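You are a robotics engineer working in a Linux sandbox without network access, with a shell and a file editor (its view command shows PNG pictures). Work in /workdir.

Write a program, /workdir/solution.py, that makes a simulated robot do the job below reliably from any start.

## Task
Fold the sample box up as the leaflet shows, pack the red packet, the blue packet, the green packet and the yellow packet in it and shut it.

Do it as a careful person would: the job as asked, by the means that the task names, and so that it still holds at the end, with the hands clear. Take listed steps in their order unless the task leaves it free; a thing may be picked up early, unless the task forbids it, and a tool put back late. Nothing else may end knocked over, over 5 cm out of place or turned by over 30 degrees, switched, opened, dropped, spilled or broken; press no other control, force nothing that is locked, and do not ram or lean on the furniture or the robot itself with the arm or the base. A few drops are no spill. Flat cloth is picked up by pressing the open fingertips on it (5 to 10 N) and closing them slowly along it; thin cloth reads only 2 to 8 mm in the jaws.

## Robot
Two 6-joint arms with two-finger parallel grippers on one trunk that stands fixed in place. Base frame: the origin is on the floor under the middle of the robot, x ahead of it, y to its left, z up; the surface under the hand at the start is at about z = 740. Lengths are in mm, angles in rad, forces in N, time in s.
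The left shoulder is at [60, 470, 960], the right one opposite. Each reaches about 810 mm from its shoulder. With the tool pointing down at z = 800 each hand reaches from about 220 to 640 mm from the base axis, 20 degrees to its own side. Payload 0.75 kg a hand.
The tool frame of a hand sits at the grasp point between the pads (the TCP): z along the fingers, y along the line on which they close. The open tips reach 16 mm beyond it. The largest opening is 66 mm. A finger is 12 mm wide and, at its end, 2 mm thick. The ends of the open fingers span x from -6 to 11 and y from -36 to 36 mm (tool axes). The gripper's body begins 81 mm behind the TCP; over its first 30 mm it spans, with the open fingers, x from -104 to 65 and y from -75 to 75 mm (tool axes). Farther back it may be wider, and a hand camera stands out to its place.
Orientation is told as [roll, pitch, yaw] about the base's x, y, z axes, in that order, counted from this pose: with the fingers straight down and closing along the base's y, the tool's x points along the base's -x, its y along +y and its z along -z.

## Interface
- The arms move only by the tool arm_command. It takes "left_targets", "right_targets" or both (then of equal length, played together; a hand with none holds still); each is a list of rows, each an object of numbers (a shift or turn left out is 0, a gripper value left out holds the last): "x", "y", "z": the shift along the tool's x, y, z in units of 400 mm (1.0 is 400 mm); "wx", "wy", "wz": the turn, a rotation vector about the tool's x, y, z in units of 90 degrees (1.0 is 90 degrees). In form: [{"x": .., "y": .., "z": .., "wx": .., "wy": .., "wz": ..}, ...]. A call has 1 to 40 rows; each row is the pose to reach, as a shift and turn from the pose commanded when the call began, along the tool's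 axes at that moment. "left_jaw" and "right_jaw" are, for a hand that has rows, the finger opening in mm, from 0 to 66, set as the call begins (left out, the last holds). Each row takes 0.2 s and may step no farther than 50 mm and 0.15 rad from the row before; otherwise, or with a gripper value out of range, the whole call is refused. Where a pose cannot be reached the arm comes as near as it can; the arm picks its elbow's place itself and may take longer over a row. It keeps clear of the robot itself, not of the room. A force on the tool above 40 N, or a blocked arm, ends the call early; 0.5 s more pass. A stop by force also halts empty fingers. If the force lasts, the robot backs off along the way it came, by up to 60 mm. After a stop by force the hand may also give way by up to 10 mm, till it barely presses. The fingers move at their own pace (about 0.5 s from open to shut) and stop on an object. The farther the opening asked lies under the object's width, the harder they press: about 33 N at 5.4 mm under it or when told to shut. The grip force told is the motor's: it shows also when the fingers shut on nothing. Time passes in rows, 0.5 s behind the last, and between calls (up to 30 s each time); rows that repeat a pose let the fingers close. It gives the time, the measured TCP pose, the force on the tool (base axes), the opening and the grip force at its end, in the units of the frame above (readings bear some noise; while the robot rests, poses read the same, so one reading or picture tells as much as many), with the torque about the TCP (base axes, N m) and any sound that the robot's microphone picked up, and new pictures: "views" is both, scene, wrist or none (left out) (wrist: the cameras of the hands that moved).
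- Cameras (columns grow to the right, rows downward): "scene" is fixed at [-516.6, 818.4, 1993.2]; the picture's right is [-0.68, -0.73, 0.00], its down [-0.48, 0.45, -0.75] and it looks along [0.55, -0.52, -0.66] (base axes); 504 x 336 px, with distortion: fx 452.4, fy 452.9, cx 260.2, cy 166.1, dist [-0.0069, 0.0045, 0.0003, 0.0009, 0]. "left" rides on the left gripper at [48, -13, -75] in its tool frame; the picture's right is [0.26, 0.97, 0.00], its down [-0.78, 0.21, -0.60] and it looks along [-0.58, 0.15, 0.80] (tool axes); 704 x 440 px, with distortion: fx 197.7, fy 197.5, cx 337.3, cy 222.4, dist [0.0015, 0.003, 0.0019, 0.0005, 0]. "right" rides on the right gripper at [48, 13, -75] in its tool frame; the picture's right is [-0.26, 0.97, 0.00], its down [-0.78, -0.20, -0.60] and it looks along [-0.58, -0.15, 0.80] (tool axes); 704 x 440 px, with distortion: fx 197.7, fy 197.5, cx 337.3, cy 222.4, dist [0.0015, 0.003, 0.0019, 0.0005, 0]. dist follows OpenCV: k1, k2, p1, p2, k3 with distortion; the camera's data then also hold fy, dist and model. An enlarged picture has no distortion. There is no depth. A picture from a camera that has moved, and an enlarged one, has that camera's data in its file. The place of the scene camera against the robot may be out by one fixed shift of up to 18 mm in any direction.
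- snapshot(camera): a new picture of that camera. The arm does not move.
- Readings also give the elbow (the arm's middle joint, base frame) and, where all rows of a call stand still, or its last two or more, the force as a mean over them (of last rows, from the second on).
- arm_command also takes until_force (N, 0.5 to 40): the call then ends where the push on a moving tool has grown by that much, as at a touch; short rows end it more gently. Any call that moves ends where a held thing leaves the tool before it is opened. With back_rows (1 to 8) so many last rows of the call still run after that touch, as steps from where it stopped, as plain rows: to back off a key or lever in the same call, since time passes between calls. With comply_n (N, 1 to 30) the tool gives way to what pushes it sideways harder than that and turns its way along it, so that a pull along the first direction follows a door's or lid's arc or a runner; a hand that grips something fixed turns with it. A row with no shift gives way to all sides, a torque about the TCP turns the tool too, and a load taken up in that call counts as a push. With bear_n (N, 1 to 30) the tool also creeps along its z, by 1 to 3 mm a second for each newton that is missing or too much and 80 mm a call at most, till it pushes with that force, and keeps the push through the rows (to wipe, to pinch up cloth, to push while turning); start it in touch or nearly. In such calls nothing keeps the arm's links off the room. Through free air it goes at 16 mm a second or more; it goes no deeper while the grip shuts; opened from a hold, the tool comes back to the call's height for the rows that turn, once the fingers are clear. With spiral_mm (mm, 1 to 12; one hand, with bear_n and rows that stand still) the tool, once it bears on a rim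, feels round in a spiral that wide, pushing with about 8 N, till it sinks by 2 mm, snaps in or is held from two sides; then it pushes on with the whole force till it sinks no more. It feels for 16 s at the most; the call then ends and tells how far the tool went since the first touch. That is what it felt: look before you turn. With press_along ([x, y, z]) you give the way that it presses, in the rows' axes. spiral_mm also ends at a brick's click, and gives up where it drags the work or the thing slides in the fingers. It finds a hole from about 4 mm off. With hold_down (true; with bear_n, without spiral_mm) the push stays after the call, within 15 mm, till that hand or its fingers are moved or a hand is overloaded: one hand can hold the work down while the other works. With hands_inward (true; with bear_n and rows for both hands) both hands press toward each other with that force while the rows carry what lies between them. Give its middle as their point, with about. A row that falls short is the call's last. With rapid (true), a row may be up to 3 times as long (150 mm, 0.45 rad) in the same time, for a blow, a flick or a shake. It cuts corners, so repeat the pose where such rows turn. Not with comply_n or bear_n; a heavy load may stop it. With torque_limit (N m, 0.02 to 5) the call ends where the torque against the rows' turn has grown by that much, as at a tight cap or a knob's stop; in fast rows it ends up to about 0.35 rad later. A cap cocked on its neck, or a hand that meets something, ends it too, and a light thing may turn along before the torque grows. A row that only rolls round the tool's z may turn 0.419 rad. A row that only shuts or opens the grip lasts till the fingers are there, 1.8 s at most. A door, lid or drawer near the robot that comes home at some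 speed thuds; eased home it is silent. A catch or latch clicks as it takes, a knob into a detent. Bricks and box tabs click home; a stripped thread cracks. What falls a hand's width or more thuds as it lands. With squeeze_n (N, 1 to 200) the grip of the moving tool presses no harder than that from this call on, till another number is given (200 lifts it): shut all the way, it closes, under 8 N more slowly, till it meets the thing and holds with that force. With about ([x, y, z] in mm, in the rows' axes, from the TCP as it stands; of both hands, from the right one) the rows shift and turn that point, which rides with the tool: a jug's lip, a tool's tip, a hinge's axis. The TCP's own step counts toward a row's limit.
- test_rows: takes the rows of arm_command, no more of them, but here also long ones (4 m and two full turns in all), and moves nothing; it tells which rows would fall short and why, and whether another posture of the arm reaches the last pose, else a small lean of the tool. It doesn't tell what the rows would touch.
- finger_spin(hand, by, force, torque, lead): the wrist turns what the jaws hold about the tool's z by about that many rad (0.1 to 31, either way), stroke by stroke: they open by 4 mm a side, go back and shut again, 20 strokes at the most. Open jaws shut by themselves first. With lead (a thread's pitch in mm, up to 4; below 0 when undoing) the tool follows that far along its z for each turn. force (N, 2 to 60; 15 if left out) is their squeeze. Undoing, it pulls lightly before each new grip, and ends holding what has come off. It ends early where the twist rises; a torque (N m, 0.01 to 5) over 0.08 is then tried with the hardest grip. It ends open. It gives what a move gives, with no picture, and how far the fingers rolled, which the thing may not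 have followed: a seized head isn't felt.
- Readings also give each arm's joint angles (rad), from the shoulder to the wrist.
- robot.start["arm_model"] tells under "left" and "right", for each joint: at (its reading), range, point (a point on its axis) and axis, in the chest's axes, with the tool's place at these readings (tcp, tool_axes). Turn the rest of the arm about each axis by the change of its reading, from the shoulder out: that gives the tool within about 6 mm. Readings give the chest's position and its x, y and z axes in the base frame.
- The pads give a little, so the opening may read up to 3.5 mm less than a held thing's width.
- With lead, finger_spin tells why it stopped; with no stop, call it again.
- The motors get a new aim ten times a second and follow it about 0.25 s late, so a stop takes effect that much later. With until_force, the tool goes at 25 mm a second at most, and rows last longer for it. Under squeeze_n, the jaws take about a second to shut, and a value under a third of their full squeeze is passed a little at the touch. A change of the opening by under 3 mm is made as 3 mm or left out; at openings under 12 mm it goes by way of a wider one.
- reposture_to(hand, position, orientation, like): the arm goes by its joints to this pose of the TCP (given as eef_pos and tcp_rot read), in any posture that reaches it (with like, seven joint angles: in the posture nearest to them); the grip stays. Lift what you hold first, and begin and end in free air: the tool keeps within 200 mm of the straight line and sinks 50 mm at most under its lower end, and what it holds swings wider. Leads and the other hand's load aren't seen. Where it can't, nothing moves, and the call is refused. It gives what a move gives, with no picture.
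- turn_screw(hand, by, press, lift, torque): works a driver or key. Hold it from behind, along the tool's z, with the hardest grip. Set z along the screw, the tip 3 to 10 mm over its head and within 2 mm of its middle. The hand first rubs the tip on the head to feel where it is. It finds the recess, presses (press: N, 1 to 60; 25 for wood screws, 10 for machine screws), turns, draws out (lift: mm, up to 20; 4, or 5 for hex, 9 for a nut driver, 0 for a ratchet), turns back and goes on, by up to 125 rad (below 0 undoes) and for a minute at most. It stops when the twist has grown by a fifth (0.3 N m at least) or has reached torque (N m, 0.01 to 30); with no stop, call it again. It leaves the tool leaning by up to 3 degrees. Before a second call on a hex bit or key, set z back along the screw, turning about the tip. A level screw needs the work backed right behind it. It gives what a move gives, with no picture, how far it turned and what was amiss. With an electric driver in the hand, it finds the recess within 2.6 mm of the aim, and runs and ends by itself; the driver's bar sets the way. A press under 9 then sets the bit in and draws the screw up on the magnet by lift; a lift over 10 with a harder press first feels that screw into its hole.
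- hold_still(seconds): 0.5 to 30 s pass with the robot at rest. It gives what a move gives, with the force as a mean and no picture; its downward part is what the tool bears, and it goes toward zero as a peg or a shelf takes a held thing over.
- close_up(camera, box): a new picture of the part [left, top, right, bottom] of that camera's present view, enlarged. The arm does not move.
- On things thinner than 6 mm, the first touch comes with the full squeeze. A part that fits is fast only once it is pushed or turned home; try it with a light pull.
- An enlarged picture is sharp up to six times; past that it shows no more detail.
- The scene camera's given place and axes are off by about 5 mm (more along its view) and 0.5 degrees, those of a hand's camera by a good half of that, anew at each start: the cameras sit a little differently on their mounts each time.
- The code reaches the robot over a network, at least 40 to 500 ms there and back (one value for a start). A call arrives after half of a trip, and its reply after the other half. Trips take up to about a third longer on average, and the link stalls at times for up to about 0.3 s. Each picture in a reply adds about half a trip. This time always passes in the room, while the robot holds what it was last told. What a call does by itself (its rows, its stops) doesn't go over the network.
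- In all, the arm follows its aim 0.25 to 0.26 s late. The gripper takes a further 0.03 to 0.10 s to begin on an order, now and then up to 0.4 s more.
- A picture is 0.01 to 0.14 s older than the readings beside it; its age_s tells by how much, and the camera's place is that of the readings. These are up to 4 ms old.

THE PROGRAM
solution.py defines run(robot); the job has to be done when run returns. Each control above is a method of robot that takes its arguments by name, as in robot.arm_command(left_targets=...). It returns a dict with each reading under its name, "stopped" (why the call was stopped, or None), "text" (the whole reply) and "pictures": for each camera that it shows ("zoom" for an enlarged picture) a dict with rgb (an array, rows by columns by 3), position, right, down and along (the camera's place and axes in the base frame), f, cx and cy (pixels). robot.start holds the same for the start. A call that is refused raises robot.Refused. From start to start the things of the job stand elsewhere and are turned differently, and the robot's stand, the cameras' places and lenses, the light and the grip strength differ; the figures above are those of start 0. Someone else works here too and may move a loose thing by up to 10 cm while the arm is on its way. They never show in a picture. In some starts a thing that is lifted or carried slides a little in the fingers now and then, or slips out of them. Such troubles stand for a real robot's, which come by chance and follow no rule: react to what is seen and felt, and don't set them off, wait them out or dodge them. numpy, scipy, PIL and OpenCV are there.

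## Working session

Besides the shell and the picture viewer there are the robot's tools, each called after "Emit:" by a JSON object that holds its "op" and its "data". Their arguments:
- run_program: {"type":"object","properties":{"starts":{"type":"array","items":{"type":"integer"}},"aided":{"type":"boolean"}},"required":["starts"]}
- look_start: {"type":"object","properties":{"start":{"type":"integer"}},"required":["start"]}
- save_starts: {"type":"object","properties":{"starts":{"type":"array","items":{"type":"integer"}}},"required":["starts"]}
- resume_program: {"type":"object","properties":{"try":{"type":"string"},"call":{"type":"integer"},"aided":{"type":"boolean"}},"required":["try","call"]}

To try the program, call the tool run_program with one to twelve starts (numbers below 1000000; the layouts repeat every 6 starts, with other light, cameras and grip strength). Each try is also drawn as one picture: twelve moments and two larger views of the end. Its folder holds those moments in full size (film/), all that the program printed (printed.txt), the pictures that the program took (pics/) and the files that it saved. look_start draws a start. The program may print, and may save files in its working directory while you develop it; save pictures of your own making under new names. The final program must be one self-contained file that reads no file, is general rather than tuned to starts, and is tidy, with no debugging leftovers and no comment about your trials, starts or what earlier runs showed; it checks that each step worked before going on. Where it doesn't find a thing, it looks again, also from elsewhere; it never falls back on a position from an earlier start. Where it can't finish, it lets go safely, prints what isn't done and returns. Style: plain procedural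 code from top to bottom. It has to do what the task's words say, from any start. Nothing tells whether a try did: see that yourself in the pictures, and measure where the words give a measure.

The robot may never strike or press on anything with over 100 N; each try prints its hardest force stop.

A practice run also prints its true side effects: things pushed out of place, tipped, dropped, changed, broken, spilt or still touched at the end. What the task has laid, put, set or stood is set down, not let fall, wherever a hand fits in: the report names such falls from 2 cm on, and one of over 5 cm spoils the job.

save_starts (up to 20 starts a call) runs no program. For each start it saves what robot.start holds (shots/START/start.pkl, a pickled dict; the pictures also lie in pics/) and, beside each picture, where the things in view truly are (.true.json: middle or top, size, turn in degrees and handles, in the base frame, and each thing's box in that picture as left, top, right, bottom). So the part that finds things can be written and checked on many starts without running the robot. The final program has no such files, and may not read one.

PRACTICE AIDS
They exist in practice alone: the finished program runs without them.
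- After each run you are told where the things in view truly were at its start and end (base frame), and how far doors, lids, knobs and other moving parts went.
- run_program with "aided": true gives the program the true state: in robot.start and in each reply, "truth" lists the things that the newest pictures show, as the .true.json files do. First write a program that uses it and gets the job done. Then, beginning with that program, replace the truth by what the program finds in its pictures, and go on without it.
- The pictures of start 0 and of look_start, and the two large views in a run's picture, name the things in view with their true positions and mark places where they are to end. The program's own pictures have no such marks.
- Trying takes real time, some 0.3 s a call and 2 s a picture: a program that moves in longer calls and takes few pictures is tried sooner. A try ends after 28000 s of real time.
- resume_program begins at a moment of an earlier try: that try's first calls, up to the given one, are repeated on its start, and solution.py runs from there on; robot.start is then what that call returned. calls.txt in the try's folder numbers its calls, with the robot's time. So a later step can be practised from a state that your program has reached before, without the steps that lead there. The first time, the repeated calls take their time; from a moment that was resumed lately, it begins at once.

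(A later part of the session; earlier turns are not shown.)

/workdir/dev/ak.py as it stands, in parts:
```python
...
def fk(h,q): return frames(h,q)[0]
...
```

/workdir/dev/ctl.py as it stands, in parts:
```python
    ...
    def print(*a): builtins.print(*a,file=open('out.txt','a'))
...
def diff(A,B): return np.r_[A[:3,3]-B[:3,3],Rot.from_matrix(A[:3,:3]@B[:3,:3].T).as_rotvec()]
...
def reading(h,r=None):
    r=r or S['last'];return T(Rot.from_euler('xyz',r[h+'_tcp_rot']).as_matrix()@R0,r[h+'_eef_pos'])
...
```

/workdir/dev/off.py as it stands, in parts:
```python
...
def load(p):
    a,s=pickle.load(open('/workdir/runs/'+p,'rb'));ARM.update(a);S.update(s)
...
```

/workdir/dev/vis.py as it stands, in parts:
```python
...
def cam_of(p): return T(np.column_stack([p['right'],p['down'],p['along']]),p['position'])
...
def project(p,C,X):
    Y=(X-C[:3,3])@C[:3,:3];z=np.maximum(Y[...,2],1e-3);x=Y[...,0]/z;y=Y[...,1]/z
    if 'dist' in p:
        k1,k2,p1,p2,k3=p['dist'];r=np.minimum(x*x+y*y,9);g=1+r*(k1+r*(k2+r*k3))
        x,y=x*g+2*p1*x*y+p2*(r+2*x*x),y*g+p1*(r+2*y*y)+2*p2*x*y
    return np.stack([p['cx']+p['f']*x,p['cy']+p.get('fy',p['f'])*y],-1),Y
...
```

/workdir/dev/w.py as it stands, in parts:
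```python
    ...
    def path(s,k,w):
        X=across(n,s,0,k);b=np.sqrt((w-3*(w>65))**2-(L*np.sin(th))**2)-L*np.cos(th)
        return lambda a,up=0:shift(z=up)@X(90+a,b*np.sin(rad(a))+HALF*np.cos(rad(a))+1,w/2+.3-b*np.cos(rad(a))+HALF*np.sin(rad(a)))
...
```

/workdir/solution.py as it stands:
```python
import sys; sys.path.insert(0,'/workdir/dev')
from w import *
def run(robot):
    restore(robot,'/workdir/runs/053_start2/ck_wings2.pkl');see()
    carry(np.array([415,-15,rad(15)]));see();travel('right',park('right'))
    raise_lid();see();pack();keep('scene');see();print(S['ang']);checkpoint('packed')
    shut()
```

```bash
cd /workdir; python3 - <<'EOF'
import json,glob
for s in range(6):
    d=json.load(open(f'/workdir/shots/{s}/pics/000_scene.true.json'));d=d if isinstance(d,list) else d['things']
    print(s,[(t['name'][:3],int(t['centre'][0]),int(t['centre'][1]),int(t['yaw'])) for t in d if 'packet' in t['name'] or t['name']=='sample box'])
EOF
cat dev/top.py; cat > dev/top6.py <<'EOF'
import sys;sys.path.insert(0,'/workdir/dev')
from vis import *
import pickle
from PIL import Image
ims=[]
for s in range(6):
    p=pickle.load(open(f'/workdir/shots/{s}/start.pkl','rb'))['pictures']['scene']
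    xs=np.arange(900,100,-3.);ys=np.arange(700,-600,-3.);X=np.stack([*np.meshgrid(xs,ys,indexing='ij'),np.full((len(xs),len(ys)),740.)],-1)
    u=project(p,cam_of(p),X)[0].astype(np.float32);im=cv2.remap(p['rgb'],u[...,0],u[...,1],cv2.INTER_CUBIC);im=np.clip(im*(100/np.median(im)),0,255).astype(np.uint8)
    for x in range(200,900,100): im[(900-x)//3,::4]=255
    for y in range(-500,700,100): im[::4,(700-y)//3]=255 if y else (255,0,0)
    ims.append(im)
Image.fromarray(np.vstack([np.hstack(ims[:3]),np.hstack(ims[3:])])).save('/workdir/dev/m.png')
EOF
python3 dev/top6.py
```

```text
0 [('sam', 478, 32, -2), ('red', 391, -224, 9), ('blu', 383, -301, -2), ('gre', 496, -220, 4), ('yel', 574, -291, -6)]
1 [('sam', 414, 0, 2), ('red', 400, -215, 3), ('blu', 336, -303, 5), ('gre', 517, -230, -2), ('yel', 477, -335, 14)]
2 [('sam', 459, 32, 0), ('red', 394, -263, 4), ('blu', 415, -341, -5), ('gre', 582, -241, 7), ('yel', 524, -324, 4)]
3 [('sam', 424, -20, -6), ('red', 396, -264, -5), ('blu', 323, -343, 10), ('gre', 527, -253, 28), ('yel', 515, -344, 9)]
4 [('sam', 369, 242, 43), ('red', 400, -16, 22), ('blu', 493, -61, 70), ('gre', 516, 71, 43), ('yel', 564, 16, 44)]
5 [('sam', 434, 31, 5), ('red', 390, -234, 2), ('blu', 394, -327, -23), ('gre', 519, -279, 6), ('yel', 525, -378, 19)]
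from ctl import *
import json
ims=[]
for k in range(6):
    xs=np.arange(100,900,2.);ys=np.arange(750,-600,-2.);Y,X=np.meshgrid(ys,xs[::-1]);acc=[]
    for j in (k,k+6):
        st=pickle.load(open(f'../shots/{j}/start.pkl','rb'));p=st['pictures']['scene']
        u,_=project(p,cam_of(p),np.dstack([X,Y,X*0+740]));im=cv2.remap(p['rgb'],u[...,0].astype('f4'),u[...,1].astype('f4'),cv2.INTER_LINEAR)
        acc.append(im)
    teal=[((a[...,1].astype(int)-a[...,0])>10).sum() for a in acc];im=acc[int(np.argmax(teal))].copy()
    im=np.clip(im*1.3,0,255).astype('u1')
    for x in range(200,900,100): cv2.line(im,(0,(898-x)//2),(675,(898-x)//2),(255,255,0),1);cv2.putText(im,str(x),(0,(898-x)//2),0,.45,(255,255,255))
    for y in range(-400,700,200): cv2.line(im,((750-y)//2,0),((750-y)//2,400),(255,255,0),1);cv2.putText(im,str(y),((750-y)//2,12),0,.45,(255,255,255))
    ims.append(im)
Image.fromarray(np.vstack([np.hstack(ims[i:i+2]) for i in(0,2,4)])).save('m.png')
```

View /workdir/dev/m.png

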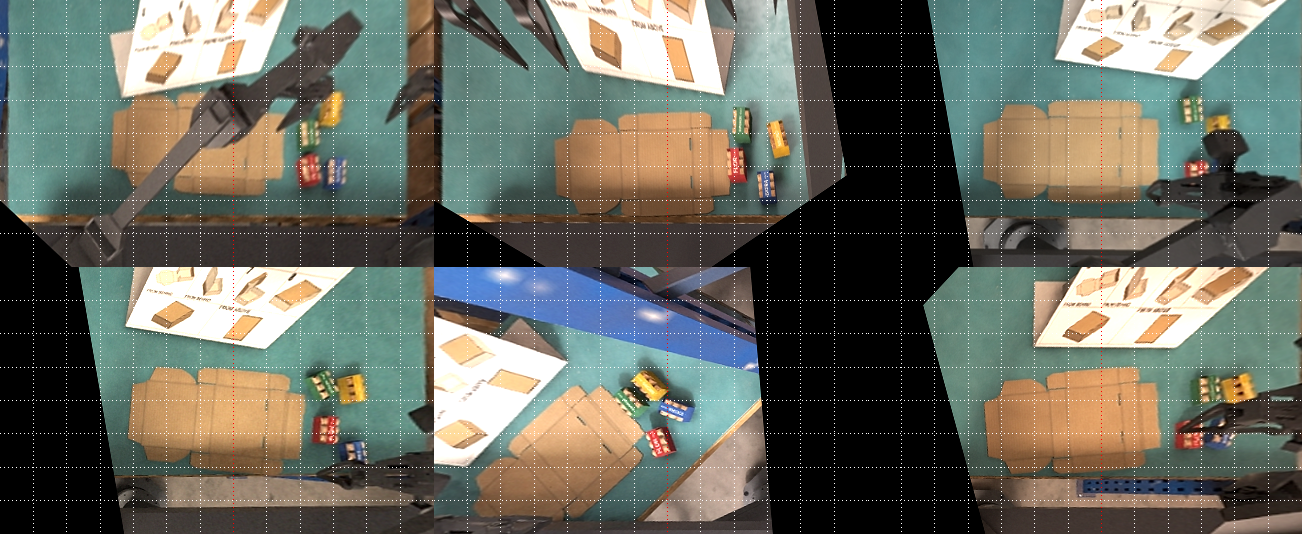

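```bash
cd /workdir; python3 - <<'EOF'
import sys;sys.path.insert(0,'dev')
from ctl import *
import glob
ims=[]
for f in sorted(glob.glob('runs/051_start2/k*.pkl')):
    k=pickle.load(open(f,'rb'));ims.append(k['p']['rgb'])
Image.fromarray(np.vstack([np.hstack(ims[:2]),np.hstack(ims[2:4])])).save('dev/m.png')
for s in range(12):
    st=pickle.load(open(f'shots/{s}/start.pkl','rb'));o=[]
    for h in HANDS:
        q=np.array(st[h+'_joint angles'])[[0,1,3,4,5,6]];o+=[diff(reading(h,st),fk(h,q))[:3]]
    p=st['pictures']['scene'];print(s,*o,np.array(st['left_eef_pos']),np.array(st['right_eef_pos']),np.array(p['position']),round(p['f']),p['rgb'].shape,round(st['pictures']['left']['f']),st['pictures']['left']['rgb'].shape)
EOF
```

```text
0 [-0.1 -0.4  0.4] [0.2 0.1 0.2] [349.3  48.2 965.7] [ 372.8 -284.2  967. ] [-516.6  818.4 1993.2] 452 (336, 504, 3) 198 (440, 704, 3)
1 [0.3 0.2 0.3] [-0.3 -0.5 -0.2] [ 352.1   24.6 1001.8] [ 415.6 -347.8 1018.6] [-175.9 -462.2 1348.7] 452 (336, 504, 3) 198 (440, 704, 3)
2 [-0.2 -0.5 -0.2] [ 0.  -0.3  0. ] [352.5   8.5 973.6] [ 409.7 -311.2 1003.5] [ 361.8  513.3 1582.8] 304 (336, 504, 3) 198 (440, 704, 3)
3 [-0.   0.2  0.3] [-0.  -0.   0.2] [287.8  -9.  979.6] [ 394.2 -384.7 1039.7] [ 337.5  642.1 1468.1] 344 (336, 504, 3) 198 (440, 704, 3)
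4 [0.1 0.3 0.3] [-0.1  0.1  0.2] [ 341.   241.7 1037.6] [ 283.7  -49.1 1042.9] [ 459.7 -817.5 1589.7] 452 (336, 504, 3) 198 (440, 704, 3)
5 [-0.2 -0.3  0.4] [-0.5  0.2 -0. ] [350.5  39.  963.8] [ 428.5 -383.  1066.8] [ 229.2  686.  1385.2] 330 (336, 504, 3) 198 (440, 704, 3)
6 [ 0.1  0.1 -0.4] [-0.2  0.5  0.1] [347.5  59.7 979.7] [ 404.1 -322.7 1044.9] [-319.   805.2 2144.4] 452 (336, 504, 3) 198 (440, 704, 3)
7 [ 0.4 -0.2  0.4] [-0.4 -0.   0.1] [287.9  -0.  941.3] [ 417.1 -355.9 1026.1] [ 315.9  655.6 1402.8] 327 (336, 504, 3) 198 (440, 704, 3)
8 [ 0.   0.2 -0.5] [-0.1 -0.4 -0.1] [288.3   5.7 941.6] [ 347.8 -302.5  993.7] [ 340.   736.5 1315.2] 343 (336, 504, 3) 198 (440, 704, 3)
9 [ 0.4 -0.1 -0. ] [-0.   0.   0.4] [287.7   3.9 941.9] [ 394.9 -392.6 1053.7] [ 380.1  656.2 1451.5] 343 (336, 504, 3) 198 (440, 704, 3)
10 [-0.2  0.3 -0.1] [-0.3 -0.   0.6] [ 378.8  301.  1028.1] [ 285.5  -37.4 1041.2] [ 468.4 -306.2 1610.4] 381 (336, 504, 3) 198 (440, 704, 3)
11 [ 0.  -0.5  0.5] [-0.2 -0.1 -0.2] [ 351.9   28.7 1002.3] [ 431.9 -412.  1074.4] [  25.1 -442.1 1579.5] 390 (336, 504, 3) 198 (440, 704, 3)
```

View /workdir/dev/m.png

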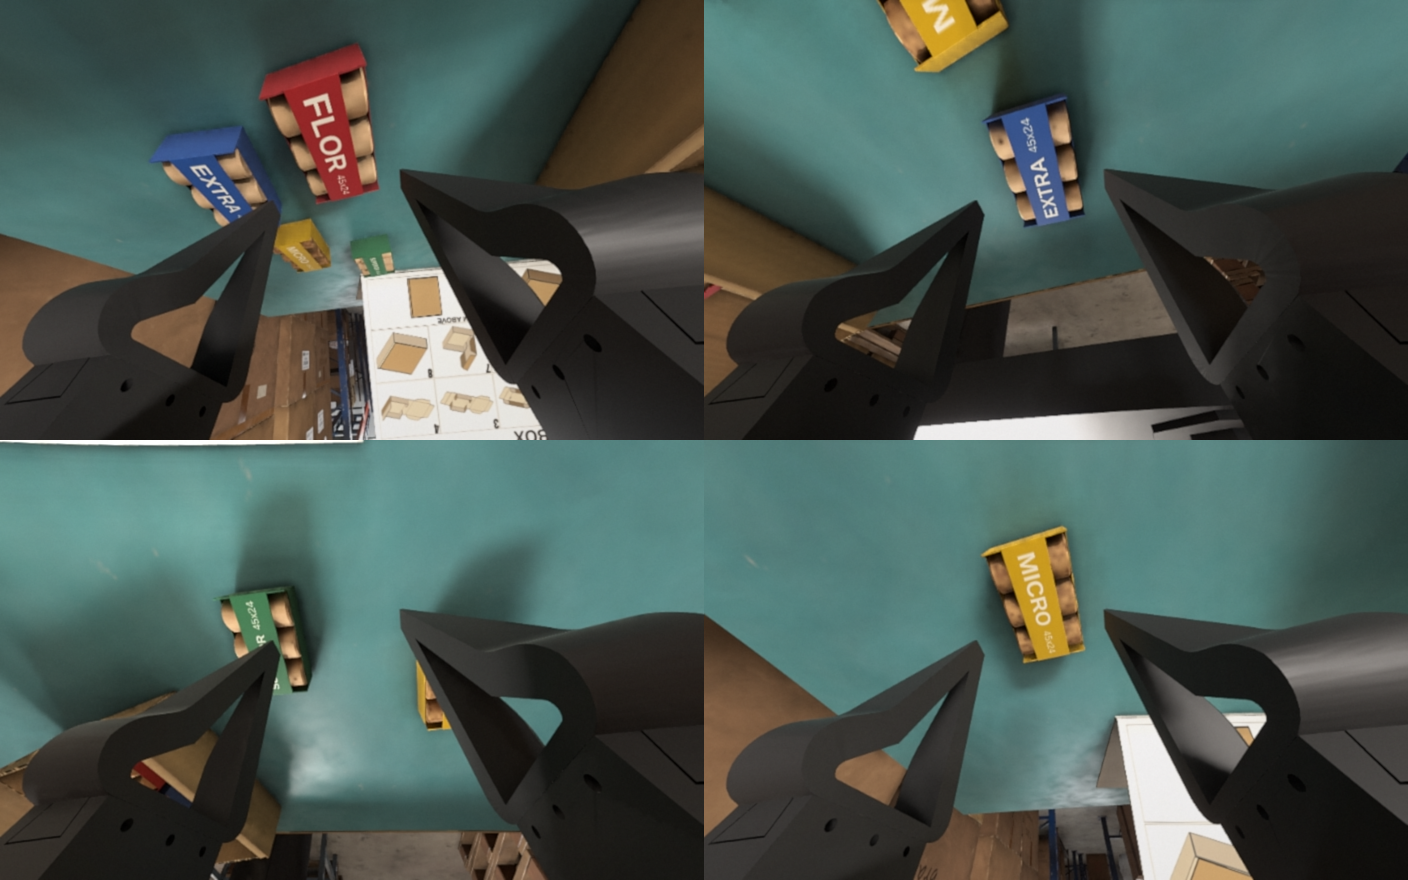

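```bash
cd /workdir
python3 - <<'EOF'
import sys;sys.path.insert(0,'dev')
from ctl import *
import json
np.set_printoptions(precision=2)
for s in range(12):
    st=pickle.load(open(f'shots/{s}/start.pkl','rb'));d=json.load(open(f'shots/{s}/pics/000_scene.true.json'));d=d if isinstance(d,list) else d['things'];o=[]
    for c in('scene','left','right'):
        im=cv2.GaussianBlur(st['pictures'][c]['rgb'].astype('f4'),(0,0),.8)+4;a=np.log(im[...,0]/im[...,1]);b=np.log(im[...,1]/im[...,2]);v=im.max(-1)
        t=(a<-.2)&(abs(b)<.3)&(v>40);txt=f"{c[0]} teal {np.median(a[t]):.2f} {np.median(b[t]):.2f} {np.median(v[t]):.0f}"
        if c!='scene':
            f=np.zeros_like(t);f[380:430,:150]=1;f[380:430,560:]=1;txt+=f" rob {np.median(a[f]):.2f} {np.median(b[f]):.2f} {np.median(v[f]):.0f}"
        if c=='left':
            k=(a>.12)&(b>.2);k[190:]=0;txt+=f" card {np.median(a[k]):.2f} {np.median(b[k]):.2f} {np.median(v[k]):.0f}"
        if c=='right':
            p=st['pictures'][c]
            for n,m in(('r',(a>.8)&(b<.4)),('b',(b<-.3)&(a<-.1)),('g',(a<-.3)&(b>.28)),('y',(b>1.05)&(a<.45))):
                m&=v>35;m=cv2.erode(m.astype('u1'),np.ones((3,3)))>0
                if m.sum()>10: txt+=f" {n} {np.median(a[m]):.2f} {np.median(b[m]):.2f}"
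        o.append(txt)
    print(s,' | '.join(o))
EOF
```

```text
0 s teal -0.34 0.06 119 | l teal -0.28 0.06 80 rob 0.14 0.13 46 card 0.28 0.36 130 | r teal -0.31 0.04 104 rob 0.10 0.10 48 r 1.13 0.02 b -0.32 -0.39 g -0.50 0.37 y 0.27 1.19
1 s teal -0.27 0.06 115 | l teal -0.33 0.04 118 rob 0.14 0.12 34 card 0.27 0.35 128 | r teal -0.30 0.06 97 rob 0.14 0.10 40 r 1.16 0.07 b -0.36 -0.42 g -0.43 0.39 y 0.31 1.29
2 s teal -0.39 0.02 117 | l teal -0.37 0.04 81 rob 0.05 0.11 30 card 0.20 0.33 125 | r teal -0.35 0.04 86 rob 0.11 0.08 36 r 0.91 0.28 b -0.29 -0.36 g -0.52 0.37 y 0.26 1.25
3 s teal -0.34 0.08 98 | l teal -0.32 0.07 88 rob 0.09 0.08 38 card 0.27 0.38 104 | r teal -0.34 0.09 117 rob 0.12 0.16 34 r 0.91 0.30 b -0.39 -0.40 g -0.50 0.42 y 0.27 1.27
4 s teal -0.31 0.01 157 | l teal -0.27 0.05 158 rob 0.18 0.09 60 card 0.33 0.35 161 | r teal -0.32 0.01 125 rob 0.12 0.04 51 r 1.07 0.01 b -0.26 -0.44 g -0.47 0.32
5 s teal -0.26 0.11 110 | l teal -0.25 0.11 84 rob 0.19 0.14 37 card 0.34 0.42 113 | r teal -0.29 0.08 119 rob 0.15 0.11 52 r 1.14 0.09 b -0.31 -0.40 g -0.44 0.43 y 0.32 1.32
6 s teal -0.43 -0.03 132 | l teal -0.35 -0.03 92 rob 0.08 0.01 40 card 0.22 0.26 142 | r teal -0.39 -0.07 141 rob 0.02 -0.04 56 r 0.91 0.25 b -0.30 -0.47
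7 s teal -0.37 0.02 99 | l teal -0.34 0.01 91 rob 0.10 0.08 32 card 0.26 0.32 98 | r teal -0.33 0.03 127 rob 0.12 0.07 47 r 1.09 0.04 b -0.37 -0.43 g -0.52 0.38 y 0.26 1.31
8 s teal -0.33 0.08 106 | l teal -0.31 0.07 79 rob 0.11 0.13 34 card 0.27 0.37 94 | r teal -0.27 0.06 83 rob 0.13 0.08 47 r 1.22 0.06 b -0.30 -0.39 g -0.43 0.38 y 0.32 1.18
9 s teal -0.30 0.07 101 | l teal -0.30 0.06 85 rob 0.14 0.13 37 card 0.30 0.37 108 | r teal -0.32 0.04 124 rob 0.09 0.06 48 r 0.95 0.31 b -0.35 -0.43 g -0.50 0.39 y 0.29 1.25
10 s teal -0.31 0.07 130 | l teal -0.30 0.08 117 rob 0.18 0.14 46 card 0.33 0.40 115 | r teal -0.27 0.07 109 rob 0.17 0.11 42 r 1.09 0.07 b -0.20 -0.35 g -0.44 0.38 y 0.31 1.23
11 s teal -0.27 0.09 143 | l teal -0.31 0.04 107 rob 0.11 0.09 41 card 0.28 0.35 118 | r teal -0.33 0.04 143 rob 0.09 0.07 49 r 0.98 0.28 b -0.39 -0.43 g -0.48 0.38 y 0.24 1.20
```

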